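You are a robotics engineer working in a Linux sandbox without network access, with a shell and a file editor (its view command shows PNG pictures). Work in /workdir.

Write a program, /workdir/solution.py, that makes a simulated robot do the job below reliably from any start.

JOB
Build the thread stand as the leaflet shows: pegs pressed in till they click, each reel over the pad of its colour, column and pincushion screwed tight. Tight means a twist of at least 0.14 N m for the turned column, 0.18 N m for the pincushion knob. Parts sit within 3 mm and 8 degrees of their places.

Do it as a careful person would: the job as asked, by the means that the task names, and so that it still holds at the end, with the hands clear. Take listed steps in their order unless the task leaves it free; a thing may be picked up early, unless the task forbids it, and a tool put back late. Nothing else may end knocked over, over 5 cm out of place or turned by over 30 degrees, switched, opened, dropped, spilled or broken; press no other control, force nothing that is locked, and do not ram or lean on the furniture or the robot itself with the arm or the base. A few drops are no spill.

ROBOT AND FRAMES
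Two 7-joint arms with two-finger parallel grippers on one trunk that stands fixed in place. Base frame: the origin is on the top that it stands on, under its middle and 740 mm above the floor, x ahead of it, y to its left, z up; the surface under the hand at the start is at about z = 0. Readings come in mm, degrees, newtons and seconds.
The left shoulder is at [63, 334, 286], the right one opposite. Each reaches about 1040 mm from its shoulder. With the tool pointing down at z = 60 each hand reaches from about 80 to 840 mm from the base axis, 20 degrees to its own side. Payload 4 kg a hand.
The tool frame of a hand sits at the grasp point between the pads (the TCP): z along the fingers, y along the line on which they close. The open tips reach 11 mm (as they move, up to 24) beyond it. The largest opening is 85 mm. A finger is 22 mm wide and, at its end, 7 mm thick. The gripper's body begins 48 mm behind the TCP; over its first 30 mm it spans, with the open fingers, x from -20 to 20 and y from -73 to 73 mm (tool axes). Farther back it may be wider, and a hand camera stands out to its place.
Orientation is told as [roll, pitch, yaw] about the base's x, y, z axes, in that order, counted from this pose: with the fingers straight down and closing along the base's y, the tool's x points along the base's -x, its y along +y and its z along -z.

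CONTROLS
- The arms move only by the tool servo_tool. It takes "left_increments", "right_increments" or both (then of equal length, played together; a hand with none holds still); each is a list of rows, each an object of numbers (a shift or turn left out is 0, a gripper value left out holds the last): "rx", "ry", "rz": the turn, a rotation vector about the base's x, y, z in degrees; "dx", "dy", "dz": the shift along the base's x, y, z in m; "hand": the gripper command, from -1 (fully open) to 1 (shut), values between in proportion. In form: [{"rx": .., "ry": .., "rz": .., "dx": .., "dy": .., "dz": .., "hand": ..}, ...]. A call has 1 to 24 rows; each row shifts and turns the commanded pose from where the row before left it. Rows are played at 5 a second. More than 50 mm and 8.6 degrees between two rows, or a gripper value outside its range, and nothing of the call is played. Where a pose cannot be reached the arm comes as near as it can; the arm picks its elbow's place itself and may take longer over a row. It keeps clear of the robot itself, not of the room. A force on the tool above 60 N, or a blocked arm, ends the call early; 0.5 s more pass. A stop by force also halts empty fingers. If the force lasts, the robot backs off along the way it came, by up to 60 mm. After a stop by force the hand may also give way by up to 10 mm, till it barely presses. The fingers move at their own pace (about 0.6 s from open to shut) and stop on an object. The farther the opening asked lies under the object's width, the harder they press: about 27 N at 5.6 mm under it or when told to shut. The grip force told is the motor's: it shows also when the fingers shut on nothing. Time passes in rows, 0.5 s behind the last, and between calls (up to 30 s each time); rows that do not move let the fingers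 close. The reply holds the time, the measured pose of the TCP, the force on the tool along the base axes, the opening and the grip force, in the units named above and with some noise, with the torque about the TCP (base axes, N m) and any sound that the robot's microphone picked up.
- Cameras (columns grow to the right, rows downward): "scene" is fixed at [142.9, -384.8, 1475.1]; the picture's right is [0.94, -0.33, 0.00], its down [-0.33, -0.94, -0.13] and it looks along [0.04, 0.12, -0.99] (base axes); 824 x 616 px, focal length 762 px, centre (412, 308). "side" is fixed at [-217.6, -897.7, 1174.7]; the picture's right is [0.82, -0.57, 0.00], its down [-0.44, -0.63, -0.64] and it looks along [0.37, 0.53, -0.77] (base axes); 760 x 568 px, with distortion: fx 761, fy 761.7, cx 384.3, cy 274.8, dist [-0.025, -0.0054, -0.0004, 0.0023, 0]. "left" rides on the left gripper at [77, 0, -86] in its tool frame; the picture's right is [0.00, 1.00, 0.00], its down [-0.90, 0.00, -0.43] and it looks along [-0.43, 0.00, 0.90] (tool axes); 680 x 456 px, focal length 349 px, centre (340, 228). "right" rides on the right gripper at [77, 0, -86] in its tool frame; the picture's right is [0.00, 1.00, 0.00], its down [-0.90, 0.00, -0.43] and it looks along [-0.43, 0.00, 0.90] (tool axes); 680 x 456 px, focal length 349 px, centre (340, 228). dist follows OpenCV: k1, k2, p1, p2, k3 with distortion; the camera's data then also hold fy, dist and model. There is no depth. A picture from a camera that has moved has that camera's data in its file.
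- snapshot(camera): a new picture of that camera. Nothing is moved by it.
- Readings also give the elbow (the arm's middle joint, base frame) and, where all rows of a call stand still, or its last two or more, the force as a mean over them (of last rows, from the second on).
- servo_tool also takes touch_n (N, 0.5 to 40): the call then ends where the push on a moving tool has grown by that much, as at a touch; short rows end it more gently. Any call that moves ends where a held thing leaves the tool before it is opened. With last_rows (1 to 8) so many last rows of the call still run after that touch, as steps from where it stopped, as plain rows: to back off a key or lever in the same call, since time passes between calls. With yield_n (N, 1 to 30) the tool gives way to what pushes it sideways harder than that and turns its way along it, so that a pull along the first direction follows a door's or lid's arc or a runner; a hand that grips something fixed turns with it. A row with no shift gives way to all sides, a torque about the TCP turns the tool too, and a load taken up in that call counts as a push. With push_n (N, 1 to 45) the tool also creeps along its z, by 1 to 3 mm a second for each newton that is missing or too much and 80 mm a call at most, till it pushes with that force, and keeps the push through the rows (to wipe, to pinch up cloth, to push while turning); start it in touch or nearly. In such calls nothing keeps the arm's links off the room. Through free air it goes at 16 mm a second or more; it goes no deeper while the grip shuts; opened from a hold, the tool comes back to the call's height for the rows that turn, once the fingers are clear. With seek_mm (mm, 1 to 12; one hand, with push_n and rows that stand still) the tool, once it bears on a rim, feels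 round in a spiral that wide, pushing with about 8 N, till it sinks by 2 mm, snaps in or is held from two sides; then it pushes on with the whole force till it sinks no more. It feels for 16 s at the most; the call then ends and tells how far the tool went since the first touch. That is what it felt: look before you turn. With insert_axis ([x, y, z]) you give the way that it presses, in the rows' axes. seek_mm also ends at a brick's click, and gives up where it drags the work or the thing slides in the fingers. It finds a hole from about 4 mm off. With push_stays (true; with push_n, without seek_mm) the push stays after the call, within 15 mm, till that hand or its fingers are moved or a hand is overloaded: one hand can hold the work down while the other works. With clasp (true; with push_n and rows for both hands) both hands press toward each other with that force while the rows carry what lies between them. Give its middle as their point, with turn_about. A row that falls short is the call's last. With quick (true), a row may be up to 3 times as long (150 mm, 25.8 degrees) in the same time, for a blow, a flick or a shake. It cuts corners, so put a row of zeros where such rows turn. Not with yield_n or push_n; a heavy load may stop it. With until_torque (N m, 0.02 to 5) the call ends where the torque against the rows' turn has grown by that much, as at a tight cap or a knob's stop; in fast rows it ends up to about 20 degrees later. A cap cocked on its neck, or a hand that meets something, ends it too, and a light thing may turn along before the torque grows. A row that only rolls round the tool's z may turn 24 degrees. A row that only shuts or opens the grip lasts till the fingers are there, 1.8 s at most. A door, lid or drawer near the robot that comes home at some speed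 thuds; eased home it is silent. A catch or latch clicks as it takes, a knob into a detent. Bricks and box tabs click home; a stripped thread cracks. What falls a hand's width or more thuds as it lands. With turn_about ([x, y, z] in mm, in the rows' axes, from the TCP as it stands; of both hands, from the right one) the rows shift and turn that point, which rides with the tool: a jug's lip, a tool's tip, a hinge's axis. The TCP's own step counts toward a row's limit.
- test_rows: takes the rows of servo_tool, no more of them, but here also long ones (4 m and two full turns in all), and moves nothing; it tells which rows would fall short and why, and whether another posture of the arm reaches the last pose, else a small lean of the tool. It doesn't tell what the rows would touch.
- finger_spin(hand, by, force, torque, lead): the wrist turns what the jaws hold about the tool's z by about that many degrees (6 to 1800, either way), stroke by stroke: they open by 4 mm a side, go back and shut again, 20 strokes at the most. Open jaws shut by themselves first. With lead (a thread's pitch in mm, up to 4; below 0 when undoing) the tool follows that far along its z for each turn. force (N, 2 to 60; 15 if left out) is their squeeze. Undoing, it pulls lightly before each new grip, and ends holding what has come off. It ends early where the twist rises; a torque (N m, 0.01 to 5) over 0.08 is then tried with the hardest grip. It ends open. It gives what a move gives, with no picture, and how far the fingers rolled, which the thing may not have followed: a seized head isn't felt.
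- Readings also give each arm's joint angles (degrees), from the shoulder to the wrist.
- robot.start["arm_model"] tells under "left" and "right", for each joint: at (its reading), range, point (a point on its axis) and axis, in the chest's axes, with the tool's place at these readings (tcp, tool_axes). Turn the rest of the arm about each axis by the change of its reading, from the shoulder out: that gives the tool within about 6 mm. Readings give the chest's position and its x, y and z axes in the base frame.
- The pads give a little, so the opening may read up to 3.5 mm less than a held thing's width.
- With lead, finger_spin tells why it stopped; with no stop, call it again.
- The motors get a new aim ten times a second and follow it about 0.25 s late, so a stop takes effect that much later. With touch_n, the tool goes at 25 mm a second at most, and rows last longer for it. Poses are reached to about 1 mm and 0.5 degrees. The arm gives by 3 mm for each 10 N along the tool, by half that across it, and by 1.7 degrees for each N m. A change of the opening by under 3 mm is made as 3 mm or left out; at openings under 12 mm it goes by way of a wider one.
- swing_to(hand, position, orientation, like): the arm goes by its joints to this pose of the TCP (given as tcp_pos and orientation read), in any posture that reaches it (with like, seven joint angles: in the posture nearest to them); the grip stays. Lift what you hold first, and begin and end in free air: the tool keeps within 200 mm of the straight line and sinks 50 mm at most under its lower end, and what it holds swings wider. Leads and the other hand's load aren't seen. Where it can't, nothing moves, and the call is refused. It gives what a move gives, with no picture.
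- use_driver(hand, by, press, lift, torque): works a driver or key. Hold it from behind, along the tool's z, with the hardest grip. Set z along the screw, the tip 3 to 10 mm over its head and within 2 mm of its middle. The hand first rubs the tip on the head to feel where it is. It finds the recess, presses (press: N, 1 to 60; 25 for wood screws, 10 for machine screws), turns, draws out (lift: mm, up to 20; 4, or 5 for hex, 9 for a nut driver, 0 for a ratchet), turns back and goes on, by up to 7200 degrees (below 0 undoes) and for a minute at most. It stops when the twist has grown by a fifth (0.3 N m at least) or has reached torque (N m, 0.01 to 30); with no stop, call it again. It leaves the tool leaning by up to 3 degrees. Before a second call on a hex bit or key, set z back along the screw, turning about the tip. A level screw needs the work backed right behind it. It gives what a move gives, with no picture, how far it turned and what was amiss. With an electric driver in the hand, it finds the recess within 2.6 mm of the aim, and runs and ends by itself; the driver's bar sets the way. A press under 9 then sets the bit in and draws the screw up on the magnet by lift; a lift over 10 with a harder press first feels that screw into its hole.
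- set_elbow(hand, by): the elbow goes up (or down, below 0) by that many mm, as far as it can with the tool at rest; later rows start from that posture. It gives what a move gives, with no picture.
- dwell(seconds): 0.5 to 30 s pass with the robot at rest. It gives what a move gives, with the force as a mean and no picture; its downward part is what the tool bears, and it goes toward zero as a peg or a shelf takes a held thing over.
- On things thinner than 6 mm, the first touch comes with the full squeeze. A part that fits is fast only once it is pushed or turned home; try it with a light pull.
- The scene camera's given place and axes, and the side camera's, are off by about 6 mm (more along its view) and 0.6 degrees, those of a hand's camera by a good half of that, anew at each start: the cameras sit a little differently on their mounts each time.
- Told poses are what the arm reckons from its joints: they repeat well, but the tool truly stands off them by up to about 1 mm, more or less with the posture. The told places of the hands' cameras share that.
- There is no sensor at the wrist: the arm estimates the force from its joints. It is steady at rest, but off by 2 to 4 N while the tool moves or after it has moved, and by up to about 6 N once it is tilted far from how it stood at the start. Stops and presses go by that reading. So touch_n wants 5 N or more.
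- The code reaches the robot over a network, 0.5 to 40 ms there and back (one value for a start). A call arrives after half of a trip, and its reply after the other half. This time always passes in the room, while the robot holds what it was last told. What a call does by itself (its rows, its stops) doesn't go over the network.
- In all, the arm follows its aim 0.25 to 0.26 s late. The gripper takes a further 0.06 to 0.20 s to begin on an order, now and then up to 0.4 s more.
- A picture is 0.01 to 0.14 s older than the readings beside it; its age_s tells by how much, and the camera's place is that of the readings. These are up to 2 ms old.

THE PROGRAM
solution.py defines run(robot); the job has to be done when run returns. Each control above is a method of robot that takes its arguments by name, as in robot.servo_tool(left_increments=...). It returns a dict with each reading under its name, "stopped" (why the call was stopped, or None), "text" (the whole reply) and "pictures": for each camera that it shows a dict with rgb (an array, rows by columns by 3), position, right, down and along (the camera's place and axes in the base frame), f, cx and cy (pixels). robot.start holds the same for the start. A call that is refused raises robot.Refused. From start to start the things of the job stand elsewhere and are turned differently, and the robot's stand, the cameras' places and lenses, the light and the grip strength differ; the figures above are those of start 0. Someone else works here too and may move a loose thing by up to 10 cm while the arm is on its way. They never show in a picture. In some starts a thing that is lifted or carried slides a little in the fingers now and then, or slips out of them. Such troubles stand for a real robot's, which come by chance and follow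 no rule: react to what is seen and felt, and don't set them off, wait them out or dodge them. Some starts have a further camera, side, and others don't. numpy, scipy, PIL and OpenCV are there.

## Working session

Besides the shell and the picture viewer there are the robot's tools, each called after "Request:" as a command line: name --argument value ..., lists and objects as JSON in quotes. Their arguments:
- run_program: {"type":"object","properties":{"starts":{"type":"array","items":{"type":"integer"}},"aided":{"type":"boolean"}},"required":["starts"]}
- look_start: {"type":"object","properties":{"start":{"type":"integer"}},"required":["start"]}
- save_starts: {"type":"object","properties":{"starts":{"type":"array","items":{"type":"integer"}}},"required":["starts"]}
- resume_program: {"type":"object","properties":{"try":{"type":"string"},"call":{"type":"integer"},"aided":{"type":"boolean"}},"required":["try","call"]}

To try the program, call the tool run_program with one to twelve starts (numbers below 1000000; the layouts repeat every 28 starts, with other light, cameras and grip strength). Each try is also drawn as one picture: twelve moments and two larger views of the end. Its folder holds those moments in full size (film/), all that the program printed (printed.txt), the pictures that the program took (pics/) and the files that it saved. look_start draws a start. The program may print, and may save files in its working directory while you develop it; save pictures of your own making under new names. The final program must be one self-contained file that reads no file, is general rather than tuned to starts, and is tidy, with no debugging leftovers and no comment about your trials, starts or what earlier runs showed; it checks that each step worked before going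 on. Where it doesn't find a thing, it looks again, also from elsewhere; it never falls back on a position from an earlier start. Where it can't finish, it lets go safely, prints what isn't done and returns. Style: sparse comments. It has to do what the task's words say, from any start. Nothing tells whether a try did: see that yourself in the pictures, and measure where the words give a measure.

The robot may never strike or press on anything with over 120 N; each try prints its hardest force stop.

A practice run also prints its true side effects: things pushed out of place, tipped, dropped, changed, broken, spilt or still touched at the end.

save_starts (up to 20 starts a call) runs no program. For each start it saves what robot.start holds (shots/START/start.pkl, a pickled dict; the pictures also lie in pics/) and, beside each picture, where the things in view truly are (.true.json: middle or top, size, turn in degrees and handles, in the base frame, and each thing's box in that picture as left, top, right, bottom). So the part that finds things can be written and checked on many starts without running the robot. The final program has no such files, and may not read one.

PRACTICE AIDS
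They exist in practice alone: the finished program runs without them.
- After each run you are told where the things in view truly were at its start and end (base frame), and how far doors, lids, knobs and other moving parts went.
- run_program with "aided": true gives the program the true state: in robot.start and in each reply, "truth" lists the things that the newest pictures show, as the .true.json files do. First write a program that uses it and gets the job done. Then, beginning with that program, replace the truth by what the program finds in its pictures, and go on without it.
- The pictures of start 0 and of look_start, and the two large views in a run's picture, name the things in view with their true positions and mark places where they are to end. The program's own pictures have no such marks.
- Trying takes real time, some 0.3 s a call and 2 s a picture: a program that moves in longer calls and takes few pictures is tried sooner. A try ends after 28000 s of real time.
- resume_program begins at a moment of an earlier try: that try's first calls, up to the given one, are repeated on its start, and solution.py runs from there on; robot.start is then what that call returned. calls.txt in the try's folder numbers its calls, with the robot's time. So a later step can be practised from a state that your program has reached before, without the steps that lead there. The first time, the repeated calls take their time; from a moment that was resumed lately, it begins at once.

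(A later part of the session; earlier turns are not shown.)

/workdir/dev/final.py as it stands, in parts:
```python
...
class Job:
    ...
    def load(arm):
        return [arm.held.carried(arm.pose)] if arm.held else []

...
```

```bash
cd /workdir/dev; cat p3_arm.py
```

```text
# ---------------------------------------------------------------- arms

UPPER_ARM, FOREARM, WRIST = 420.8, 314.3, 309.5
JAW_SPAN = 85.0


def tip_reach(opening):
    """How far the fingertips lie beyond the TCP."""
    return np.sqrt(57.0 ** 2 - (opening / 2 - 5.5) ** 2) - 33.0


def hand_boxes(opening, closing_to=None):
    """Low and high corners, in tool axes with y mirrored, of the room that fingers, body and camera take."""
    closing_to = opening if closing_to is None else closing_to
    inner, outer, tip, back = closing_to / 2, opening / 2, tip_reach(closing_to), tip_reach(opening)
    boxes = np.array([[-11, inner, back - 18, 11, outer + 8, tip],
                      [-12, inner, back - 40, 12, outer + 16, back - 18],
                      [-20, inner, -50, 20, outer + 31, back - 40],
                      [-20, 0, -78, 20, max(outer + 31, 60), -48],
                      [-44, 0, -130, 44, 62, -78],
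                      [-47, 0, -350, 47, 47, -130],
                      [30, 0, -122, 105, 25, -66],
                      [30, 0, -205, 85, 50, -140]], float)
    return boxes[:, :3], boxes[:, 3:]


def box_corners(box):
    low, high = np.asarray(box)[..., None, :]
    return low + np.array(list(itertools.product((0, 1), repeat=3))) * (high - low)


def box_distance(points, boxes):
    """Distance of points in tool axes to each box."""
    q = np.concatenate([points[:, :1], np.abs(points[:, 1:2]), points[:, 2:]], 1)[:, None]
    return np.linalg.norm(np.maximum(np.maximum(boxes[0] - q, q - boxes[1]), 0), axis=2)


def upright(point, turn):
    """The pose with the fingers straight down and the camera toward the given heading."""
    return np.array(point, float), about(UP, float(turn)) @ DOWNWARD


def tube(a, b, radius, step=18.0):
    a, b = np.array(a, float), np.array(b, float)
    ring = flat(np.linspace(0, 360, int(6.3 * radius / step), endpoint=False)) @ frame(unit(b - a)).T * radius
    line = np.linspace(a, b, int(np.linalg.norm(b - a) / step) + 2)
    return (line[:, None] + ring).reshape(-1, 3)


def trunk(arms):
    """The robot's fixed parts, as convex clouds."""
    plate = np.mgrid[-110:76:15.4, -30:31:15, 85:131:15].reshape(3, -1).T
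    posts = [tube(arm.shoulder * [1, 1, 0], arm.shoulder + UP * 50, 52) for arm in arms]
    return posts + [tube([0, 0, 0], [0, 0, 85], 48), plate, tube([0, 0, 130], [-150, 0, 800], 24)]


class Link:
    """The robot's calls, with its newest readings and whether a click has been heard."""

    def __init__(self, robot):
        self.robot, self.now, self.clicked = robot, dict(robot.start), False

    def call(self, name, **arguments):
        reply = getattr(self.robot, name)(**arguments)
        self.now.update(reply)
        self.clicked |= any(line.startswith('heard') and ('snap' in line or 'click' in line) for line in reply['text'].splitlines())
        return reply


class Arm:
    def __init__(self, link, name):
        self.link, self.name = link, name
        self.side = 1 if name == 'left' else -1
        chest = np.array(link.now['chest position'])
        self.shoulder = np.append(link.now['arm_model'][name]['point'][0][:2], 0) + chest
        self.aim = self.pose
        self.opening = self.read('width')
        self.held = None
        self.parked = False

    def read(self, what):
        return np.array(self.link.now[f'{self.name}_{what}'], float)

    @property
    def pose(self):
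        return self.read('tcp_pos'), Rotation.from_euler('xyz', self.read('orientation'), degrees=True).as_matrix() @ LEVEL

    def posture(self, p, R):
        """Joint angles with the elbow straight up, and where the elbow and wrist then lie."""
        wrist = p - WRIST * R[..., 2]
        w = wrist - self.shoulder
        r, d = np.hypot(w[..., 0], w[..., 1]), np.linalg.norm(w, axis=-1)
        bend = 180 - np.degrees(np.arccos(np.clip((UPPER_ARM ** 2 + FOREARM ** 2 - d ** 2) / (2 * UPPER_ARM * FOREARM), -1, 1)))
        lean = np.degrees(np.arctan2(r, w[..., 2]) - np.arccos(np.clip((UPPER_ARM ** 2 + d ** 2 - FOREARM ** 2) / (2 * UPPER_ARM * d), -1, 1)))
        turn = about(UP, heading(w))
        M = np.swapaxes(turn @ about(SIDEWAYS, lean + bend), -1, -2) @ R
        q5, q7 = heading(M[..., 2]), wrap(np.degrees(np.arctan2(M[..., 2, 1], -M[..., 2, 0])) - 180)
        q6 = np.degrees(np.arccos(np.clip(M[..., 2, 2], -1, 1)))
        s = self.side
        joints = np.stack([-s * heading(w), lean, 0 * lean, bend, s * q5, q6, s * q7], -1)
        return joints, self.shoulder + UPPER_ARM * (turn @ about(SIDEWAYS, lean))[..., 2], wrist

    def body(self, pose=None):
        """Upper arm, forearm, wrist and hand as convex clouds, at a pose or as they are now."""
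        p, R = pose or self.pose
        _, elbow, wrist = self.posture(p, R)
        elbow = elbow if pose else self.read('elbow')
        hand = np.mgrid[-45:106:15, -60:61:15, -205:25:19].reshape(3, -1).T
        hand = hand[(hand[:, 0] < 25) | (hand[:, 2] < -65)]
        return [tube(self.shoulder, elbow, 55), tube(elbow, wrist, 55), tube(wrist, p - 130 * R[:, 2], 50), p + hand @ R.T]

    def strain(self, p, R):
        """A cost that grows toward the joints' limits and is infinite beyond them."""
        q, _, wrist = self.posture(p, R)
        slack = np.stack([140 - abs(q[..., 0]), q[..., 1] + 25, 143 - q[..., 3], q[..., 3] - 23, 110 - abs(q[..., 4]),
                          q[..., 5] - 10, 113 - q[..., 5], 165 - abs(q[..., 6]), gap(wrist, self.shoulder) / 4 - 25], -1)
        scale = np.array([20, 10, 5, 10, 30, 8, 8, 25, 10])
        return np.where(slack.min(-1) > 0, np.exp(-np.maximum(slack, 0) / scale).sum(-1), np.inf)

    def polar(self, pose):
        """The wrist's distance and heading from the shoulder, the TCP's height, the tool's two tilts and its roll."""
        p, R = pose
        w = p - WRIST * R[:, 2] - self.shoulder
        local = about(UP, -heading(w)) @ R
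        tilt = align(-UP, local[:, 2])
        return np.array([np.hypot(*w[:2]), heading(w), p[2], *rotvec(tilt)[:2], heading((tilt.T @ local)[:, 0])])

    def from_polar(self, v):
        R = about(UP, v[1]) @ Rotation.from_rotvec([v[3], v[4], 0], degrees=True).as_matrix() @ about(UP, v[5]) @ DOWNWARD
        p = self.shoulder + v[0] * flat(v[1]) + WRIST * R[:, 2]
        return np.array([p[0], p[1], v[2]]), R

    def arc(self, a, b):
        """Poses from a to b along which the wrist goes round the shoulder and no joint winds up."""
        def between(t):
            v = start + (end - start) * t
            half = np.radians(np.clip(end[1] - start[1], -140, 140)) / 2
            v[0] = max(v[0] * np.cos(half) / np.cos((2 * t - 1) * half), min(v[0], 280))
            return self.from_polar(v)

        start, end = self.polar(a), self.polar(b)
        fine = [between(t) for t in np.linspace(0, 1, 13)]
        steps = [max(np.linalg.norm(q[0] - p[0]) / 42, np.linalg.norm(rotvec(q[1] @ p[1].T)) / 7.5, 1e-6) for p, q in zip(fine, fine[1:])]
        count = np.cumsum([0] + steps)
        marks = np.linspace(0, count[-1], int(np.ceil(count[-1])) + 1)[1:]
        return [between(t) for t in np.interp(marks, count, np.linspace(0, 1, 13))]

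    @staticmethod
    def line(a, b, step=45.0, turn=8.0):
        shift, spin = b[0] - a[0], rotvec(b[1] @ a[1].T)
        n = int(np.ceil(max(np.linalg.norm(shift) / step, np.linalg.norm(spin) / turn, 1e-6)))
        return [(a[0] + shift * k / n, Rotation.from_rotvec(spin * k / n, degrees=True).as_matrix() @ a[1]) for k in range(1, n + 1)]

    def rows(self, poses):
        return [dict(zip(('dx', 'dy', 'dz', 'rx', 'ry', 'rz'), map(float, [*(b[0] - a[0]) / 1000, *rotvec(b[1] @ a[1].T)])))
                for a, b in zip([self.aim] + poses, poses)]

    def can_follow(self, poses):
        keys = [poses[i] for i in np.unique(np.linspace(0, len(poses) - 1, 24).round().astype(int))]
        try:
            return 'fall short' not in self.link.call('test_rows', **{self.name + '_increments': self.rows(keys)})['text']
        except self.link.robot.Refused:
            return False

    def follow(self, poses, opening=None, **options):
        """Plays the poses; returns why it stopped early, or None."""
        self.parked = False
        poses = [pose for a, b in zip([self.aim] + poses, poses) for pose in self.line(a, b, 49.0, 8.4)]
        for i in range(0, len(poses), 24):
            rows = self.rows(poses[i:i + 24])
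            if opening is not None:
                self.opening = opening
                rows[0]['hand'] = float(np.clip(1 - 2 * opening / JAW_SPAN, -1, 1))
            stopped = self.link.call('servo_tool', **{self.name + '_increments': rows}, **options)['stopped']
            self.aim = self.pose if stopped or 'push_n' in options else poses[i:i + 24][-1]
            if stopped:
                return stopped
        return None

    def travel(self, poses, opening=None):
        """Goes through free air and comes to rest."""
        stopped = self.follow(poses + poses[-1:], opening)
        if stopped:
            raise Stopped(f'the {self.name} arm {stopped.split(";")[0]}')
        miss = np.linalg.norm(self.pose[0] - poses[-1][0])
        if miss > 2.5 or np.linalg.norm(rotvec(self.pose[1] @ poses[-1][1].T)) > 1.5:
            self.aim = self.pose
            if miss > 25 or self.follow(self.line(self.aim, poses[-1]) + poses[-1:]) or np.linalg.norm(self.pose[0] - poses[-1][0]) > 4:
                self.aim = self.pose
                raise Trouble(f'the {self.name} arm fell short')

    def shifted(self, by):
        return self.aim[0] + by, self.aim[1]

    def settle(self, pose, point, within=0.3):
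        """Trims the aim until a point fixed in the tool is measured to lie where it would at the pose."""
        for _ in range(3):
            p, R = self.pose
            miss = pose[0] + pose[1] @ point - p - R @ point
            if np.linalg.norm(miss * [1, 1, 0.4]) < within:
                return
            self.follow([self.shifted(np.clip(miss, -6, 6))])

    def jaws(self, opening):
        self.follow([self.aim], opening)
        for _ in range(2):
            if abs(self.read('width') - opening) < 2.5 or (opening == 0 and self.read('grasp_force') > 12):
                break
            self.follow([self.aim] * 2)
        return float(self.read('width'))

    @staticmethod
    def grips(shape, width):
        return shape.width - (6 if shape is KNOB else 4) < width < shape.width + 3

    def spin(self, **arguments):
        reply = self.link.call('finger_spin', hand=self.name, **arguments)
        self.aim, self.opening = self.pose, float(self.read('width'))
        return reply

    def swing(self, pose):
        """Takes the pose with the elbow up, whatever the posture was."""
        self.link.call('swing_to', hand=self.name, position=pose[0].tolist(), like=self.posture(*pose)[0].tolist(),
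                       orientation=Rotation.from_matrix(pose[1] @ LEVEL).as_euler('xyz', degrees=True).tolist())
        self.aim = pose if np.linalg.norm(self.pose[0] - pose[0]) < 2.5 else self.pose

    def unwind(self):
        """Rolls the hand back from the end of its range."""
        p, R = self.aim
        roll = self.read('joint angles')[6]
        if abs(roll) > 120:
            self.follow([(p, R @ about(UP, -self.side * roll * share)) for share in (0.35, 0.7, 0.7)])

    def straighten(self):
        """Brings the elbow back up, since it drifts as the arm moves."""
        drift = abs(self.read('joint angles') - self.posture(*self.aim)[0]).max()
        if drift > 30 and self.aim[0][2] > 215 and not self.held:
            self.swing(self.aim)
        elif 30 < drift < 85:
            self.link.call('set_elbow', hand=self.name, by=200)
```

```bash
cd /workdir/dev; sed -n 1,330p p5_job.py
```

```text
# ---------------------------------------------------------------- the job

INNER_STATIONS = ((360, 280, 0), (305, 280, 0), (360, 90, -15), (230, 90, -15))
OUTER_STATIONS = ((340, 500, 15), (200, 560, 10))
SURVEY_CHANGES = ((0, 0, 310, 0), (-25, -45, 265, 25), (-10, -20, 270, -25))
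SKEWS = (0, -18, 18, -34, 34)
TOUCH = 7.0
SETBACKS = 10


class Job:
    def __init__(self, robot):
        self.link, self.scene = Link(robot), Scene()
        self.arms = [Arm(self.link, name) for name in ('left', 'right')]
        self.eyes = {arm: Eye() for arm in self.arms}
        self.done, self.failed_grasps = [], set()
        self.surveys, self.setbacks, self.lost, self.last_seen = 0, 0, True, []

    # ------------------------------------------------------------ moving and looking

    def other(self, arm):
        return self.arms[arm is self.arms[0]]

    def parking(self, arm):
        wall = self.scene.ground.left if arm.side > 0 else -self.scene.ground.right
        turn = arm.side * np.degrees(np.arcsin(np.clip((wall - abs(arm.shoulder[1]) - 110) / 385, -0.15, 0.8)))
        return upright(arm.shoulder * [1, 1, 0] + 280 * flat(turn) + UP * 270, turn)

    def room(self, arm, without=None):
        other = self.other(arm)
        return Room(arm, self.scene.ground, trunk(self.arms) + other.body(self.parking(other)), self.scene.things(), without)

    def park(self, arm):
        if not arm.parked:
            opening = None if arm.held else 14.0
            arm.travel(self.route(arm, self.parking(arm), opening) or arm.arc(arm.aim, self.parking(arm)), opening)
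            arm.straighten()
            arm.parked = True

    def route(self, arm, pose, opening=None):
        width = arm.held.shape.width if arm.held else max(arm.opening, opening or 0)
        return self.room(arm).route(arm.aim, pose, width, arm.held)

    def go(self, arm, pose, opening=None, onward=()):
        """Travels to the pose, if there is a free way there and the arm can follow it and the onward poses."""
        self.park(self.other(arm))
        arm.straighten()
        poses = self.route(arm, pose, opening)
        if poses is None or not arm.can_follow(poses + list(onward)):
            return False
        arm.travel(poses, opening)
        return True

    def look(self, arm):
        picture = self.link.call('snapshot', camera=arm.name)['pictures'][arm.name]
        bodies = trunk(self.arms) + self.other(arm).body() + [thing.cloud() for thing in self.load(arm)]
        return View(picture, self.eyes[arm], arm.pose, float(arm.read('width')), bodies)

    @staticmethod
    def load(arm):
        return [arm.held.carried(arm.pose)] if arm.held else []

    def unfold(self):
        """Brings both hands before their shoulders, the outer one first."""
        for arm in sorted(self.arms, key=lambda arm: -arm.side * arm.pose[0][1]):
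            rest = upright([360, 280 * arm.side, 310], 0)
            p, R = arm.aim
            arm.follow(arm.line(arm.aim, (np.array([min(p[0], 370), p[1], 310]), R)))
            turn = heading(rest[0] - arm.shoulder) - heading(arm.aim[0] - arm.shoulder)
            arm.follow(arm.arc(arm.aim, (rest[0], about(UP, turn) @ R)))
            arm.swing(rest)

    def sweep(self, arm, stations):
        dx, dy, height, roll = SURVEY_CHANGES[self.surveys % len(SURVEY_CHANGES)]
        views = []
        for x, y, turn in stations:
            pose = upright([x + dx, arm.side * (y + dy), height], arm.side * turn + roll)
            if np.isfinite(arm.strain(*pose)):
                arm.straighten()
                if self.scene.foot and arm.aim[0][2] < 250:
                    arm.travel(self.route(arm, pose) or arm.arc(arm.aim, pose))
                arm.travel(arm.arc(arm.aim, pose), None if arm.held else JAW_SPAN)
                views.append(self.look(arm))
                note_tints(views[-1])
        return views

    def look_round(self, arm, point):
        """Close views of a place, with the hand turned three ways."""
        views, outward = [], heading(point - arm.shoulder)
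        for roll, height in ((0, 230), (-75, 170), (75, 155)):
            for out, lift in itertools.product((10, 45, 80, -50), (0, 70)):
                pose = upright(point * [1, 1, 0] + out * flat(outward) + UP * (height + lift), outward + roll)
                if np.isfinite(arm.strain(*pose)) and self.go(arm, pose, None if arm.held else JAW_SPAN):
                    views.append(self.look(arm))
                    break
        return views

    def survey(self):
        """Looks over the whole table and finds the foot and every part that is still loose."""
        scene, views = self.scene, []
        for arm in sorted(self.arms, key=lambda arm: (arm.parked, arm.side * arm.pose[0][1])):
            views += self.sweep(arm, INNER_STATIONS[::-1])
        scene.ground = Ground(views, scene.ground)
        for arm, wall in zip(self.arms, (scene.ground.left, -scene.ground.right)):
            try:
                views += self.sweep(arm, [(x, min(y, wall - 140), turn) for x, y, turn in OUTER_STATIONS if wall > 560])
            except Stopped:
                scene.ground.felt[arm.side > 0] = arm.pose[0][1] + 60 * arm.side
                raise
        scene.ground = Ground(views, scene.ground)
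        self.surveys += 1
        if not scene.find_foot(views):
            raise Trouble('the foot is not to be seen')
        for arm in self.arms:
            if not self.eyes[arm].trim.any():
                self.calibrate(arm)
        scene.ground.fit_boards(views)
        self.find_parts(views)
        self.lost = False

    def find_parts(self, views):
        """Finds the loose parts, and looks closer where those needed next are doubtful or may be hidden."""
        scene, visited = self.scene, []
        wanted = [step.name for step in STEPS if step not in scene.mounted]
        for arm in self.arms:
            if arm.held:
                wanted.remove(arm.held.name)
        needed = [name for name in wanted if name in [step.name for step in scene.open_steps()]]
        for _ in range(3):
            found = [sighting for sighting in scene.find_parts(views, wanted) if sighting.part.name in needed]
            places = [sighting.part.middle for sighting in found if not sighting.clear and sighting.support < 0.78]
            if len(found) < len(needed):
                places += [scene.foot.base, *self.last_seen]
            count = len(views)
            for place in places:
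                if all(gap(place, earlier) > 70 for earlier in visited):
                    visited.append(place)
                    arms = sorted(self.arms, key=lambda arm: abs(gap(place, arm.shoulder) - 430))
                    views += self.look_round(arms[0], place) or self.look_round(arms[1], place)
            if len(views) == count:
                break
        scene.adopt()

    def calibrate(self, arm):
        """Learns how the hand's camera sits, from close views of the foot."""
        views, eye = self.look_round(arm, self.scene.foot.base), self.eyes[arm]
        for slack in (7.0, 2.0):
            foot, support, trim = self.scene.fitted_foot(self.scene.foot, views, slack=slack, trimmed=True)
            if len(views) < 2 or support < 0.5:
                eye.trim = np.zeros(6)
                raise Trouble(f'the {arm.name} camera could not be checked on the foot')
            self.scene.foot, eye.trim = foot, eye.trim + trim

    # ------------------------------------------------------------ picking up

    def free_spots(self, thing, most=10):
        """Free places on the table, spread out, the nearest to the thing first."""
        spots = self.scene.ground.spots()
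        for other in self.scene.things(thing):
            spots = spots[gap(spots, other.middle) > other.shape.radius + 70]
        chosen = []
        for spot in spots[np.argsort(gap(spots, thing.middle))]:
            if all(gap(spot, other) > 70 for other in chosen) and min(gap(spot, arm.shoulder) for arm in self.arms) > 280:
                chosen.append(spot)
        return chosen[:most]

    def resting_places(self, thing, spots, drop=3.0):
        """The thing upright on each spot, and lying just over it in each direction."""
        stood = [thing.at(spot, UP) for spot in spots if thing.shape is not PEG]
        laid = [lying(thing.name, thing.shape, turn) for turn in np.arange(0, 360, 45.0) if thing.shape.lies]
        return stood, [part.at(part.base + spot + UP * drop) for spot in spots for part in laid]

    def plans(self, step, thing):
        """Grasps with their targets: None for the stand, else a place from which the part can be taken better."""
        rooms = [self.room(arm, thing) for arm in self.arms]
        shape = thing.shape

        def leans(thing):
            return (30, 45, 60) if thing.tilt > 50 and shape.lies else shape.leans

        def grasps(thing):
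            return [room.side_grasps(thing, leans(thing), shape.seats[:1]) for room in rooms]

        def transfers(grasps, thing, targets):
            found = [(cost + 0.5 * grasp.arm.parked, grasp, target)
                     for room, free in zip(rooms, grasps) for cost, grasp, target in room.transfers(free, thing, targets)]
            return [entry[1:] for entry in sorted(found, key=lambda entry: entry[0])]

        def direct(grasps, thing):
            found = [] if step.twist and thing.tilt > 50 else transfers(grasps, thing, [step.on(self.scene.foot, step.rest)])
            return [(grasp, None) for grasp, _ in found]

        usual = grasps(thing)
        yield from direct(usual, thing)
        stood, laid = self.resting_places(thing, self.free_spots(thing))
        stood = [place for place in stood if direct(grasps(place), place)]
        yield from transfers(usual, thing, stood)
        if thing.tilt > 50:
            tight = [room.side_grasps(thing, (30, 45, 60, 75, 90, 120), shape.seats, SKEWS) + room.end_grasps(thing) for room in rooms]
        else:
            tight = [room.side_grasps(thing, shape.leans, shape.seats, (0,)) for room in rooms]
        yield from transfers(tight, thing, stood) + direct(tight, thing)
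        for place in laid if any(tight) else []:
            then = grasps(place)
            if direct(then, place) or transfers(then, place, stood):
                yield from transfers(tight, thing, [place])

    def clearings(self, thing, stuck):
        """Grasps with targets that take a standing part away from one that cannot be reached."""
        stood, _ = self.resting_places(thing, [spot for spot in self.free_spots(thing, 16) if gap(spot, stuck.middle) > 170])
        for room in (self.room(arm, thing) for arm in self.arms):
            grasps = room.side_grasps(thing, thing.shape.leans, thing.shape.seats[:1])
            yield from (entry[1:] for entry in room.transfers(grasps, thing, stood))

    def options(self, step):
        """Parts with grasps and targets: the step's own, then those that stand in their way."""
        scene = self.scene
        parts = [part for part in scene.loose if part[0].name == step.name]
        for part in sorted(parts, key=lambda part: (not scene.on_foot(part[0]), part[0].tilt > 50, gap(part[0].base, scene.foot.base))):
            yield from ((part, *plan) for plan in self.plans(step, part[0]))
        for stuck, *_ in parts:
            for part in sorted(scene.loose, key=lambda part: gap(part[0].middle, stuck.middle)):
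                if part not in parts and part[0].tilt < 20 and gap(part[0].middle, stuck.middle) < 130:
                    yield from ((part, *plan) for plan in self.clearings(part[0], stuck))
        self.lost = True
        raise Trouble(f'the {step.name} is ' + ('out of reach' if parts else 'not to be seen'))

    def fetch(self, step):
        """Picks up the step's part in a way that lets it be fitted."""
        for _ in range(6):
            arm, target = self.pick_up(step)
            if target is None:
                return arm
            if not self.put_down(arm, target):
                self.put_aside(arm)
        raise Trouble(f'the {step.name} does not come to lie so that it can be fitted')

    def pick_up(self, step):
        for part, grasp, target in self.options(step):
            key = step, grasp.arm.name, grasp.flip, grasp.seat, grasp.spin, grasp.lean, grasp.skew, tuple(part[0].middle // 30)
            pose = grasp.pose(part[0], self.scene.ground)
            hover = pose[0] + Grasp.way(pose) * rise(part[0]), pose[1]
            if key not in self.failed_grasps and self.go(grasp.arm, hover, grasp.gape, [pose]):
                self.last_seen = [part[0].middle]
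                self.close_in(grasp, part)
                self.failed_grasps.add(key)
                self.take(grasp, part)
                self.failed_grasps.remove(key)
                return grasp.arm, target

    def close_in(self, grasp, part):
        """Looks at the part from just above its grasp, until the hand stands right."""
        arm, scene = grasp.arm, self.scene
        for _ in range(3):
            view, near = self.look(arm), [thing for thing in scene.near(part[0]) if thing not in part and thing.shape is not SOCKET]
            things, support = best_refit(part, view, near)
            if support < (0.6 if part[0].shape is PEG else 0.5) or likeness(things[:1], [view], scene.ground, near + things[1:])[0] < 0:
                self.lost = True
                raise Trouble(f'the {part[0].name} is not where it was')
            part[:] = [scene.ground.bearing(things[0])] + things[1:]
            pose = grasp.pose(part[0], scene.ground)
            hover = pose[0] + Grasp.way(pose) * rise(part[0]), pose[1]
            near_enough = np.linalg.norm(hover[0] - arm.aim[0]) < 4 and np.linalg.norm(rotvec(hover[1] @ arm.aim[1].T)) < 3
            arm.travel(arm.line(arm.aim, hover))
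            if near_enough:
                return

    def take(self, grasp, part):
        arm, thing, scene = grasp.arm, part[0], self.scene
        pose, hover = grasp.pose(thing, scene.ground), arm.aim
        self.lost = True
        if arm.follow(arm.line(arm.aim, pose), touch_n=TOUCH) and np.linalg.norm(arm.pose[0] - pose[0]) > 3:
            raise Trouble(f'the fingers met something on the way to the {thing.name}')
        arm.settle(pose, np.zeros(3), 0.5)
        if grasp.shape is PEG and thing.tilt > 50 and arm.follow(arm.line(arm.aim, arm.shifted(-UP * 3), step=0.5), touch_n=5.0):
            arm.follow([arm.shifted(UP * 0.8)])
        if not arm.grips(grasp.shape, arm.jaws(0.0)):
            raise Trouble(f'the fingers did not get hold of the {thing.name}')
        arm.held = grasp.hold(thing, arm.pose)
        scene.loose.remove(part)
        scene.sockets += part[1:]
        arm.travel(arm.line(arm.aim, arm.shifted(hover[0] - pose[0]), step=25.0))
        self.lost = False
        self.check_hold(arm)

    def check_hold(self, arm):
        if not arm.grips(arm.held.shape, arm.read('width')):
            name, arm.held, self.lost = arm.held.name, None, True
            raise Trouble(f'the {name} slipped out of the fingers')

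    # ------------------------------------------------------------ putting down

    def carry(self, arm, target, clearance):
        """Brings the held part over the target; returns the hand's spin about it."""
        for _, spin, pose in self.room(arm).placings(arm.held, target):
            if self.go(arm, (pose[0] + UP * clearance, pose[1]), onward=[pose]):
                self.check_hold(arm)
                return spin
        return None

    def let_go(self, arm):
        shape, arm.held = arm.held.shape, None
        arm.jaws(Grasp.opening(shape))
        arm.aim = arm.pose

    def withdraw(self, arm, height=70.0):
        arm.travel(arm.line(arm.aim, arm.shifted(Grasp.way(arm.aim) * height), step=25.0))

    def put_down(self, arm, target):
        """Sets the held part on a free place of the table, if there is a way there."""
        spin = self.carry(arm, target, 45.0)
        if spin is None:
            return False
        if arm.held.shape is arm.held.shape.plain:
            held, support = fit_held(arm.held, self.look(arm))
            arm.held = held if support > 0.5 else arm.held
        pose = set_down(arm.held, target, spin)
        arm.travel(arm.line(arm.aim, (pose[0] + UP * 15, pose[1])))
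        arm.follow(arm.line(arm.aim, (pose[0] - UP * 18, pose[1]), step=3.0), touch_n=5.0)
        self.check_hold(arm)
        self.let_go(arm)
        self.scene.loose.append([target.at(target.base - UP * target.cloud()[:, 2].min())])
        self.withdraw(arm)
        return True

    def put_aside(self, arm):
        """Gets rid of the held part: on a free place if there is a way to one, else on what lies below it."""
        thing = self.load(arm)[0]
```

```bash
cd /workdir/dev; sed -n 330,589p p5_job.py; cat dbg.py
```

```text
        thing = self.load(arm)[0]
        thing.shape = thing.shape.plain
        for drop in (3.0, 9.0, 18.0):
            if any(self.put_down(arm, place) for place in sum(self.resting_places(thing, self.free_spots(thing), drop), [])):
                return
        arm.follow(arm.line(arm.aim, arm.shifted(-UP * thing.cloud()[:, 2].min()), step=5.0), touch_n=5.0)
        self.let_go(arm)
        self.lost = True
        self.withdraw(arm)

    # ------------------------------------------------------------ fitting

    def aim_at(self, arm, step, touched):
        """Finds the foot and the held part in one picture."""
        view = self.look(arm)
        arm.held, support = fit_held(arm.held, view, touched)
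        if support < 0.5:
            self.put_aside(arm)
            raise Trouble(f'the {step.name} lay askew in the fingers')
        if not self.scene.fit_foot(view, self.load(arm)):
            self.lost = True
            raise Trouble('the foot is not where it was')

    def mount(self, arm, step):
        """Lowers the held part into its place."""
        scene = self.scene
        spin = self.carry(arm, step.on(scene.foot, step.rest), step.entry - step.rest + 25)
        if spin is None:
            self.put_aside(arm)
            raise Trouble(f'there is no way to bring the {step.name} to the stand')

        def pose_at(height):
            return set_down(arm.held, step.on(scene.foot, height), spin)

        def height(held=None):
            return (held or arm.held).carried(arm.pose).base[2] - scene.foot.base[2]

        def lower(to, touch):
            return arm.follow(arm.line(arm.aim, arm.shifted(UP * (to - height())), step=4.0), touch_n=touch)

        def felt(held):
            """The hold, slid so that the part's end lies at the height of the entry."""
            return held.at(held.base + arm.pose[1].T @ UP * (step.entry - 0.7 - height(held)))

        expected, entered = arm.held, max(step.entry - 6, step.rest + 2.5)
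        self.aim_at(arm, step, False)
        if step.shape in (PEG, COLUMN, KNOB) and np.linalg.norm(arm.held.base - expected.base) > 2.5:
            # One picture cannot tell a slide from a tilt, so the part feels for its height beside the hole.
            p, R = pose_at(step.entry + 20)
            arm.travel(arm.line(arm.aim, (p + 9 * R[:, 1], R)))
            arm.held = felt(expected) if lower(step.entry - 22, TOUCH) else expected
            arm.travel(arm.line(arm.aim, pose_at(step.entry + 25)))
            self.check_hold(arm)
            self.aim_at(arm, step, True)
        for attempt in range(4):
            arm.travel(arm.line(arm.aim, pose_at(step.entry + 20)))
            if not lower(step.entry + 3.5, TOUCH):
                arm.settle(pose_at(step.entry + 3.5), arm.held.base)
                lower(step.rest - 3, TOUCH)
            self.check_hold(arm)
            if height() > entered and attempt >= 2 and step.shape is not KNOB:
                arm.follow([arm.aim] * 4, push_n=10.0, seek_mm=5.0, insert_axis=[0, 0, -1])
            for _ in range(2):
                if step.rest + 1.5 < height() < max(step.entry - 2.5, entered):
                    lower(step.rest - 3, 2 * TOUCH)
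            if height() < entered:
                scene.mounted[step] = step.rest
                return
            arm.held = felt(arm.held)
            arm.travel(arm.line(arm.aim, arm.shifted(UP * 25)))
            self.aim_at(arm, step, True)
        self.put_aside(arm)
        raise Trouble(f'the {step} does not go in')

    def press(self, arm, step, force):
        """Presses the part down with the shut fingers."""
        thing = step.on(self.scene.foot, self.scene.mounted[step])
        aside, outward = 0.0 if step.shape is PEG else 12.0, heading(thing.base - arm.shoulder)
        for turn in sorted(SPINS, key=lambda turn: abs(wrap(turn - outward))):
            pose = upright(thing.top + UP * (tip_reach(0.0) + 3) + aside * flat(turn), turn)
            if self.go(arm, (pose[0] + UP * 25, pose[1]), 0.0, [pose]):
                arm.travel(arm.line(arm.aim, pose))
                arm.settle(pose, np.zeros(3), 0.5)
                arm.follow(arm.line(arm.aim, arm.shifted(-UP * 14), step=2.0), touch_n=TOUCH)
                # Under load the hand creeps away from its shoulder, which would jam a peg.
                arm.follow(arm.line(arm.aim, arm.shifted(-flat(outward) * force / 6), step=force / 72), push_n=force)
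                arm.follow([arm.shifted(UP * 25)] * 2)
                arm.aim = arm.pose
                arm.travel(arm.line(arm.aim, (pose[0] + UP * 35, pose[1])), Grasp.opening(step.shape))
                return True
        return False

    def click(self, arm, step):
        """Pushes the peg home, first as it is held, then from above."""
        if arm.held:
            if not self.link.clicked:
                arm.follow(arm.line(arm.aim, arm.shifted(-UP * 8), step=2.0))
            self.let_go(arm)
            self.withdraw(arm)
        for force in (30.0, 44.0, 44.0):
            if not self.link.clicked:
                self.check_seat(arm, step)
                arm = next((arm for arm in (arm, self.other(arm)) if self.press(arm, step, force)), arm)
        if not self.link.clicked:
            del self.scene.mounted[step]
            self.lost = True
            raise Trouble(f'the {step} has not clicked')

    def regrip(self, arm, step):
        """Puts open fingers round the part, on its axis; returns the arm that could."""
        for arm in (arm, self.other(arm)):
            thing = step.on(self.scene.foot, self.scene.mounted[step])
            for turn in heading(thing.base - arm.shoulder) + np.array([0, 36, -36]):
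                seat = UP * (step.shape.seats[0] + tip_reach(step.shape.width) - 12)
                pose = upright(thing.base + seat, turn)
                if self.go(arm, (pose[0] + UP * 70, pose[1]), step.shape.width + 14, [pose]):
                    self.check_seat(arm, step)
                    pose = upright(step.on(self.scene.foot, self.scene.mounted[step]).base + seat, turn)
                    arm.travel(arm.line(arm.aim, (pose[0] + UP * 60, pose[1])))
                    if arm.follow(arm.line(arm.aim, pose), touch_n=TOUCH):
                        raise Trouble(f'the fingers met something on the way to the {step}')
                    arm.settle(pose, np.zeros(3))
                    return arm
        raise Trouble(f'the {step} cannot be reached from above')

    def screw(self, arm, step):
        """Turns the part until its twist is reached and it is seen to be down."""
        held = arm.held
        if held and (angle(held.axis, -UP) > 2 or abs(held.base[0]) > 1.2):
            self.let_go(arm)
            self.withdraw(arm)
        if not arm.held:
            arm = self.regrip(arm, step)
        arm.held, tight = None, False
        for _ in range(5):
            reply = arm.spin(by=720, lead=PITCH, torque=step.twist)
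            tight = 'torque asked for' in reply['text']
            if tight or arm.opening < 5:
                break
        self.withdraw(arm)
        arm.unwind()
        self.scene.mounted[step] = step.home
        self.check_seat(arm, step)
        if not tight or self.scene.mounted[step] != step.home:
            raise Trouble(f'the {step} is not screwed tight')

    def check_seat(self, arm, step):
        """Sees that the part sits in its place, and how high."""
        scene, view = self.scene, self.look(arm)
        if not scene.fit_foot(view, [step.on(scene.foot, scene.mounted[step])], without=step):
            self.lost = True
            raise Trouble('the foot is not where it was')
        thing, support = fit_height(step.on(scene.foot, step.home), view, scene.stand(without=step), step.entry - step.home)
        if support < 0.45:
            del scene.mounted[step]
            self.lost = True
            raise Trouble(f'the {step} is not in its place')
        height = thing.base[2] - scene.foot.base[2]
        scene.mounted[step] = step.home if height < step.home + 2.8 else height

    def install(self, step):
        scene = self.scene
        for arm in self.arms:
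            if arm.held and (arm.held.name != step.name or self.setbacks > 1):
                self.put_aside(arm)
        arm = next((arm for arm in self.arms if arm.held), None)
        if step not in scene.mounted:
            arm = arm or self.fetch(step)
            self.link.clicked = False
            self.mount(arm, step)
        elif arm is None:
            arm = self.view_stand(step)
        if step.shape is PEG:
            self.click(arm, step)
        elif step.twist:
            self.screw(arm, step)
        else:
            if arm.held:
                self.let_go(arm)
                self.withdraw(arm)
            self.check_seat(arm, step)
            if scene.mounted[step] != step.home:
                self.press(arm, step, 12.0)
                raise Trouble(f'the {step} is not down')

    def view_stand(self, step):
        """Brings a hand over the step's place."""
        top = step.on(self.scene.foot, step.home).top
        for arm in sorted(self.arms, key=lambda arm: arm.parked):
            if self.go(arm, upright(top + UP * 80, heading(top - arm.shoulder)), Grasp.opening(step.shape)):
                return arm
        raise Trouble('the stand cannot be reached')

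    # ------------------------------------------------------------ the whole

    def recover(self):
        """Brings the hands up into free air, as far as they reach."""
        for arm in self.arms:
            arm.aim = arm.pose
            if arm.held and not arm.grips(arm.held.shape, arm.read('width')):
                arm.held, self.lost = None, True
                self.last_seen.append(arm.aim[0])
            if arm.aim[0][2] < 220:
                if not arm.held and arm.read('grasp_force') > 5:
                    arm.jaws(min(float(arm.read('width')) + 12, JAW_SPAN))
                lifts = [arm.shifted(Grasp.way(arm.aim) * s) for s in np.linspace(0, min(220 - arm.aim[0][2], 110), 12)]
                top = next((pose for pose in lifts[::-1] if np.isfinite(arm.strain(*pose))), lifts[5])
                arm.follow(arm.line(arm.aim, top, step=25.0) + [top])
                arm.aim = arm.pose
            arm.unwind()

    def next_step(self, queue):
        """A step that is under way, else one whose part has come to lie on the foot, else the first."""
        held = [arm.held.name for arm in self.arms if arm.held]
        in_the_way = [part[0].name for part in self.scene.loose if self.scene.on_foot(part[0])]
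        return max(queue, key=lambda step: (step in self.scene.mounted, step.name in held, step.name in in_the_way))

    def build(self):
        self.unfold()
        for stage in STAGES:
            queue = list(stage)
            while queue:
                step = queue[0]
                try:
                    if self.lost:
                        self.survey()
                    step = self.next_step(queue)
                    self.install(step)
                    self.done.append(step)
                    self.surveys = self.setbacks = 0
                    queue.remove(step)
                except (Trouble, self.link.robot.Refused) as trouble:
                    print(f'Setback: {trouble}.')
                    self.recover()
                    self.setbacks += 1
                    if self.setbacks > SETBACKS:
                        raise GiveUp(f'the {step} could not be fitted')
                    queue.append(queue.pop(queue.index(step)))

    def finish(self):
        """Puts down what is still held and takes the hands away."""
        for arm in self.arms:
            try:
                if arm.held:
                    self.put_aside(arm)
                if self.scene.foot:
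                    self.park(arm)
            except (Trouble, GiveUp, self.link.robot.Refused) as trouble:
                print(f'While clearing the hands: {trouble}.')


def run(robot):
    job = Job(robot)
    try:
        job.build()
    except GiveUp as reason:
        print(f'Giving up: {reason}.')
    job.finish()
    left = [str(step) for step in STEPS if step not in job.done]
    print('Not done: ' + ', '.join(left) + '.' if left else 'The thread stand is built.')


# ---- development log
import os, pickle, traceback, time as _time
np.set_printoptions(precision=1, suppress=True, linewidth=200)
_log = open('log.txt', 'w', buffering=1)
_S = dict(link=None, truth=[], n=0)
def LOG(*a): print('[%.0f]' % _S['link'].now['time_s'], *a, file=_log)
_call = Link.call
def _c(self, name, **k):
    _S['link'] = self
    r = _call(self, name, **k)
    if name != 'test_rows': _S['n'] += 1
    if name == 'snapshot':
        _S['truth'] = r.get('truth') or []; _S['pic'] = _S.get('pic', 0) + 1
        LOG('   pic', _S['pic'], k['camera'])
    heard = [l for l in r['text'].splitlines() if l.startswith('heard')]
    h = k.get('hand') or next((x.split('_')[0] for x in k if x.endswith('increments')), None)
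    if name == 'test_rows':
        if 'fall short' in r['text'] or not _S.get('tr'): LOG('   test_rows', r['text'][:300].replace('\n', ' | ')); _S['tr'] = 1
    elif h and (r['stopped'] or heard or name != 'servo_tool' or len(k) > 1):
        LOG('   #%d' % _S['n'], name, h[0], {a: b for a, b in k.items() if 'incr' not in a and a not in ('hand', 'like', 'position', 'orientation')}, np.array(r[h + '_tcp_pos']), 'F', np.array(r[h + '_ft_force']), 'Tz %.2f' % r[h + '_torque'][2], 'w', r[h + '_width'], (r['stopped'] or '')[:75], heard or '',
            [l for l in r['text'].splitlines() if l.startswith(('fingers', 'strokes', 'stopped:'))] if name == 'finger_spin' else '')
    return r
Link.call = _c
def _tr(thing):
    key = {'peg': 'peg', 'column': 'column', 'dish': 'dish', 'knob': 'knob', 'foot': 'foot'}.get(thing.name, thing.name.split()[0] + ' cotton')
    c = [t for t in _S['truth'] if key in t['name']]
    mid = thing.middle
    if not c: return '%s %s t%.1f' % (thing.name, mid, thing.tilt)
    t = min(c, key=lambda t: np.linalg.norm(np.array(t['centre']) - mid))
    return '%s %s t%.1f err %s tt%d' % (thing.name, mid, thing.tilt, mid - t['centre'], t['tilt'])
def _wrap(owner, name, after=None, before=None):
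    f = owner[name] if isinstance(owner, dict) else getattr(owner, name)
    def g(*a, **k):
        if before: before(*a, **k)
        r = f(*a, **k)
        if after: after(r, *a, **k)
        return r
    if isinstance(owner, dict): owner[name] = g
    else: setattr(owner, name, g)
_G = run.__globals__
_fit = fit
def _f(*a, **k):
    r = _fit(*a, **k); _S.setdefault('sup', []).append(round(float(r[1]), 2)); return r
_G['fit'] = _f
def _sup():
    s = _S.get('sup', []); _S['sup'] = []; return s[-12:]
_wrap(_G, 'best_refit', lambda r, *a: LOG('  refit', _tr(r[0][0]), 'S%.2f' % r[1], 'moved', r[0][0].middle - a[0][0].middle, len(_sup())))
_wrap(_G, 'fit_held', lambda r, held, view, *a: LOG('  held', _tr(r[0].carried(view.pose)), 'base', r[0].base, 'was', held.base, 'tilt %.1f' % heading(np.array([-r[0].axis[2], r[0].axis[0]])), 'S%.2f' % r[1], len(_sup())))
_wrap(_G, 'fit_height', lambda r, *a: LOG('  height %.1f' % r[0].base[2], _tr(r[0]), _sup()))
_wrap(Scene, 'fit_foot', lambda r, s, *a, **k: LOG('  foot', _tr(s.foot.pieces()[0]), 'turn %.1f' % s.foot.turn, _sup()), lambda *a, **k: _sup())
_wrap(Scene, 'find_foot', lambda r, s, *a, **k: LOG('  foot found', r, r and _tr(s.foot.pieces()[0]), _sup()), lambda *a, **k: _sup())
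_wrap(Job, 'calibrate', lambda r, j, arm: LOG('  trim', arm.name, j.eyes[arm].trim, _sup()))
_wrap(Scene, 'find_parts', lambda r, s, *a: LOG('  parts', len(s.loose), *['%s%s/%.0f%s' % (p.part.name[:3], p.part.middle.round().astype(int).tolist(), p.part.tilt, '' if p.clear else '?%.2f' % p.support) for p in r[::-1]], 'ground', s.ground.right, s.ground.left, s.ground.far, len(_sup())))
_wrap(Job, 'install', before=lambda j, step: LOG('STEP', step, 'call', _S['n']))
_wrap(Job, 'survey', before=lambda j: LOG('SURVEY', 'call', _S['n']))
_wrap(Job, 'close_in', before=lambda j, g, p: LOG(' grasp', g.arm.name, 'spin', g.spin, 'lean', g.lean, g.flip, g.seat, 'q', g.arm.read('joint angles').round()))
_wrap(Job, 'carry', lambda r, j, arm, t, c: LOG(' carried', t.base, 'spin', r, 'w', arm.read('width'), 'q', arm.read('joint angles').round()))
_wrap(Job, 'press', before=lambda j, arm, s, f: LOG(' press', arm.name, f))
_wrap(Job, 'regrip', before=lambda j, arm, s: LOG(' regrip'))
_wrap(Job, 'put_down', before=lambda j, arm, t: LOG(' put_down', t.base, t.axis))
_wrap(Room, 'route', lambda r, room, a, b, *x, **k: r is None and LOG('   no route', room.arm.name, a[0], b[0]))
_wrap(Job, 'recover', before=lambda j: LOG('TROUBLE', traceback.format_exc().splitlines()[-1], [l.split(', ')[-1] for l in traceback.format_exc().splitlines() if 'File' in l]))
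_run = run
def run(robot):
    t0 = _time.time()
    try: _run(robot)
    except Exception: print(traceback.format_exc()[-900:])
    print('sim %.0f s, real %.0f s' % (_S['link'].now['time_s'], _time.time() - t0))
```

```bash
cd /workdir/runs/027_start214; awk '$2>380 && $2<470' calls.txt | tr '\n' ';'; echo; ls pics | grep png | tr '\n' ' ' | cut -c1-2500; echo; cat pics/$(ls pics | grep json | sed -n 50p)
```

```text
242 381.8 s servo_tool;243 383.0 s servo_tool;244 384.3 s servo_tool;245 384.3 s snapshot;246 386.6 s set_elbow;247 386.7 s test_rows;248 391.4 s servo_tool;249 391.4 s snapshot;250 392.6 s servo_tool;251 395.7 s servo_tool;252 396.9 s servo_tool;253 398.2 s servo_tool;254 398.3 s test_rows;255 401.1 s servo_tool;256 402.0 s servo_tool;257 403.4 s servo_tool;258 406.5 s servo_tool;259 408.0 s servo_tool;260 408.1 s snapshot;261 409.6 s servo_tool;262 409.6 s snapshot;263 411.5 s servo_tool;264 411.5 s snapshot;265 412.7 s servo_tool;266 412.7 s snapshot;267 415.5 s servo_tool;268 415.5 s snapshot;269 417.0 s servo_tool;270 417.1 s snapshot;271 418.8 s servo_tool;272 418.8 s snapshot;273 420.0 s servo_tool;274 420.0 s snapshot;275 422.0 s servo_tool;276 422.0 s snapshot;277 423.6 s servo_tool;278 423.6 s snapshot;279 425.6 s servo_tool;280 425.6 s snapshot;281 427.1 s servo_tool;282 427.1 s snapshot;283 440.5 s servo_tool;284 440.6 s test_rows;285 443.3 s servo_tool;286 443.3 s snapshot;287 444.5 s servo_tool;288 447.6 s servo_tool;289 449.3 s servo_tool;290 450.6 s servo_tool;291 451.8 s set_elbow;292 451.9 s test_rows;293 456.2 s servo_tool;294 456.2 s snapshot;295 457.8 s servo_tool;296 459.4 s servo_tool;297 460.1 s servo_tool;298 460.8 s servo_tool;299 465.1 s servo_tool;300 466.0 s servo_tool;301 467.3 s servo_tool;302 467.3 s snapshot;
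000_left.png 000_right.png 000_scene.png 000_side.png 010_left.png 014_left.png 017_left.png 020_left.png 022_right.png 024_right.png 027_right.png 029_right.png 031_left.png 035_left.png 037_right.png 040_right.png 045_left.png 050_left.png 055_left.png 062_right.png 065_right.png 070_right.png 078_left.png 089_left.png 103_left.png 111_left.png 126_left.png 137_left.png 150_left.png 158_left.png 171_left.png 179_left.png 193_left.png 200_left.png 210_left.png 216_right.png 228_right.png 237_right.png 242_right.png 252_right.png 261_right.png 263_right.png 270_right.png 280_right.png 284_right.png 296_right.png 298_right.png 300_right.png 302_right.png 304_left.png 306_left.png 308_left.png 310_left.png 312_left.png 315_left.png 317_right.png 319_right.png 323_left.png 332_left.png 340_left.png 345_left.png 347_left.png 349_left.png 351_left.png 353_right.png 355_right.png 357_right.png 359_right.png 361_left.png 363_left.png 365_right.png 367_right.png 371_left.png 374_left.png 376_left.png 378_left.png 381_right.png 384_right.png 386_right.png 388_right.png 391_left.png 394_left.png 396_right.png 399_right.png 402_left.png 406_left.png 408_left.png 410_left.png 413_right.png 416_right.png 418_right.png 420_right.png 422_left.png 424_left.png 426_right.png 429_right.png 433_left.png 436_left.png 439_left.png 441_left.png 443_right.png 446_right.png 449_right.png 451_right.png 453_left.png 457_left.png 459_right.png 462_right.png 464_left.png 467_left.png 469_left.png 471_left.png 473_right.png 477_right.png 479_right.png 481_right.png 483_left.png 486_left.png 488_right.png 491_right.png 497_left.png 502_left.png 506_left.png 510_left.png 512_left.png 514_left.png 517_left.png 519_right.png 523_right.png 525_right.png 527_right.png 529_left.png 531_left.png 533_right.png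 536_right.png 539_left.png 542_left.png 546_left.png 548_left.png 550_right.png 553_right.png 556_right.png 558_right.png 560_left.png 563_left.png 565_right.png 568_right.png 570_left.png 574_left.png 576_left.png 578_left.png 580_right.png 583_right.png 585_right.png 587_right.png 589_left.png 592_left.png 594_right.png 597_right.png 600_left.png 604_left.png 606_left.png 608_left.png 611_right.png 614_right.png 616_right.png 618_right.png 620_left.png 623_left.png 625_right.png 628_right.png 630_left.png 634_left.png 637_left.png 639_left.png 641_right.png 644_right.png 647_right.png 649_right.png 651_left.png 654_left.png 656_right.png 659_right.png 

{"position": [303.5, 70.4, 396.5], "right": [-0.2614, -0.9652, 0.002], "down": [-0.8705, 0.2366, 0.4315], "along": [-0.4171, 0.111, -0.9021], "f": 349.0, "cx": 340.0, "cy": 228.0, "age_s": 0.043}
```

```bash
cd /workdir/runs/027_start214; python3 - <<'E'
import json,os
from PIL import Image
snaps=[l.split() for l in open('calls.txt') if 'snapshot' in l]
pics=sorted(p for p in os.listdir('pics') if p.endswith('png') and not p.startswith('000'))
for s,p in zip(snaps,pics):
    if 360<float(s[1])<412: print(s,p,json.load(open('pics/'+p[:-3]+'json')))
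im=Image.new('RGB',(1360,912))
for i,n in enumerate(['284_right','296_right','298_right','304_left']):
    im.paste(Image.open(f'pics/{n}.png'),((i%2)*680,(i//2)*456))
im.save('/workdir/my/s214.png')
E
```

```text
['227', '361.9', 's', 'snapshot'] 261_right.png {'position': [383.7, 140.1, 191.2], 'right': [0.8628, -0.5056, 0.001], 'down': [-0.457, -0.7792, 0.4291], 'along': [-0.2162, -0.3706, -0.9033], 'f': 349.0, 'cx': 340.0, 'cy': 228.0, 'age_s': 0.031}
['229', '363.1', 's', 'snapshot'] 263_right.png {'position': [387.7, 135.2, 190.6], 'right': [0.867, -0.4984, -0.0025], 'down': [-0.4474, -0.7803, 0.4371], 'along': [-0.2198, -0.3777, -0.8994], 'f': 349.0, 'cx': 340.0, 'cy': 228.0, 'age_s': 0.028}
['236', '373.0', 's', 'snapshot'] 270_right.png {'position': [314.7, 25.5, 240.8], 'right': [0.8668, -0.4987, -0.0027], 'down': [-0.4475, -0.7802, 0.4371], 'along': [-0.2201, -0.3777, -0.8994], 'f': 349.0, 'cx': 340.0, 'cy': 228.0, 'age_s': 0.033}
['245', '384.3', 's', 'snapshot'] 280_right.png {'position': [314.2, 26.8, 228.2], 'right': [0.8673, -0.4978, -0.0021], 'down': [-0.447, -0.7806, 0.4369], 'along': [-0.2191, -0.378, -0.8995], 'f': 349.0, 'cx': 340.0, 'cy': 228.0, 'age_s': 0.048}
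['249', '391.4', 's', 'snapshot'] 284_right.png {'position': [147.9, 162.0, 158.0], 'right': [-0.7415, -0.671, 0.0033], 'down': [-0.4641, 0.5163, 0.7197], 'along': [-0.4846, 0.5321, -0.6942], 'f': 349.0, 'cx': 340.0, 'cy': 228.0, 'age_s': 0.04}
['260', '408.1', 's', 'snapshot'] 296_right.png {'position': [303.6, -70.3, 392.7], 'right': [0.256, -0.9667, -0.0014], 'down': [-0.8716, -0.2314, 0.4322], 'along': [-0.418, -0.1095, -0.9018], 'f': 349.0, 'cx': 340.0, 'cy': 228.0, 'age_s': 0.028}
['262', '409.6', 's', 'snapshot'] 298_right.png {'position': [434.3, -70.6, 392.6], 'right': [0.2556, -0.9668, -0.0019], 'down': [-0.8713, -0.2312, 0.4329], 'along': [-0.4189, -0.1091, -0.9014], 'f': 349.0, 'cx': 340.0, 'cy': 228.0, 'age_s': 0.051}
['264', '411.5', 's', 'snapshot'] 300_right.png {'position': [380.9, -280.0, 392.8], 'right': [0.001, -1.0, -0.0027], 'down': [-0.9028, -0.002, 0.4301], 'along': [-0.4301, 0.002, -0.9028], 'f': 349.0, 'cx': 340.0, 'cy': 228.0, 'age_s': 0.033}
```

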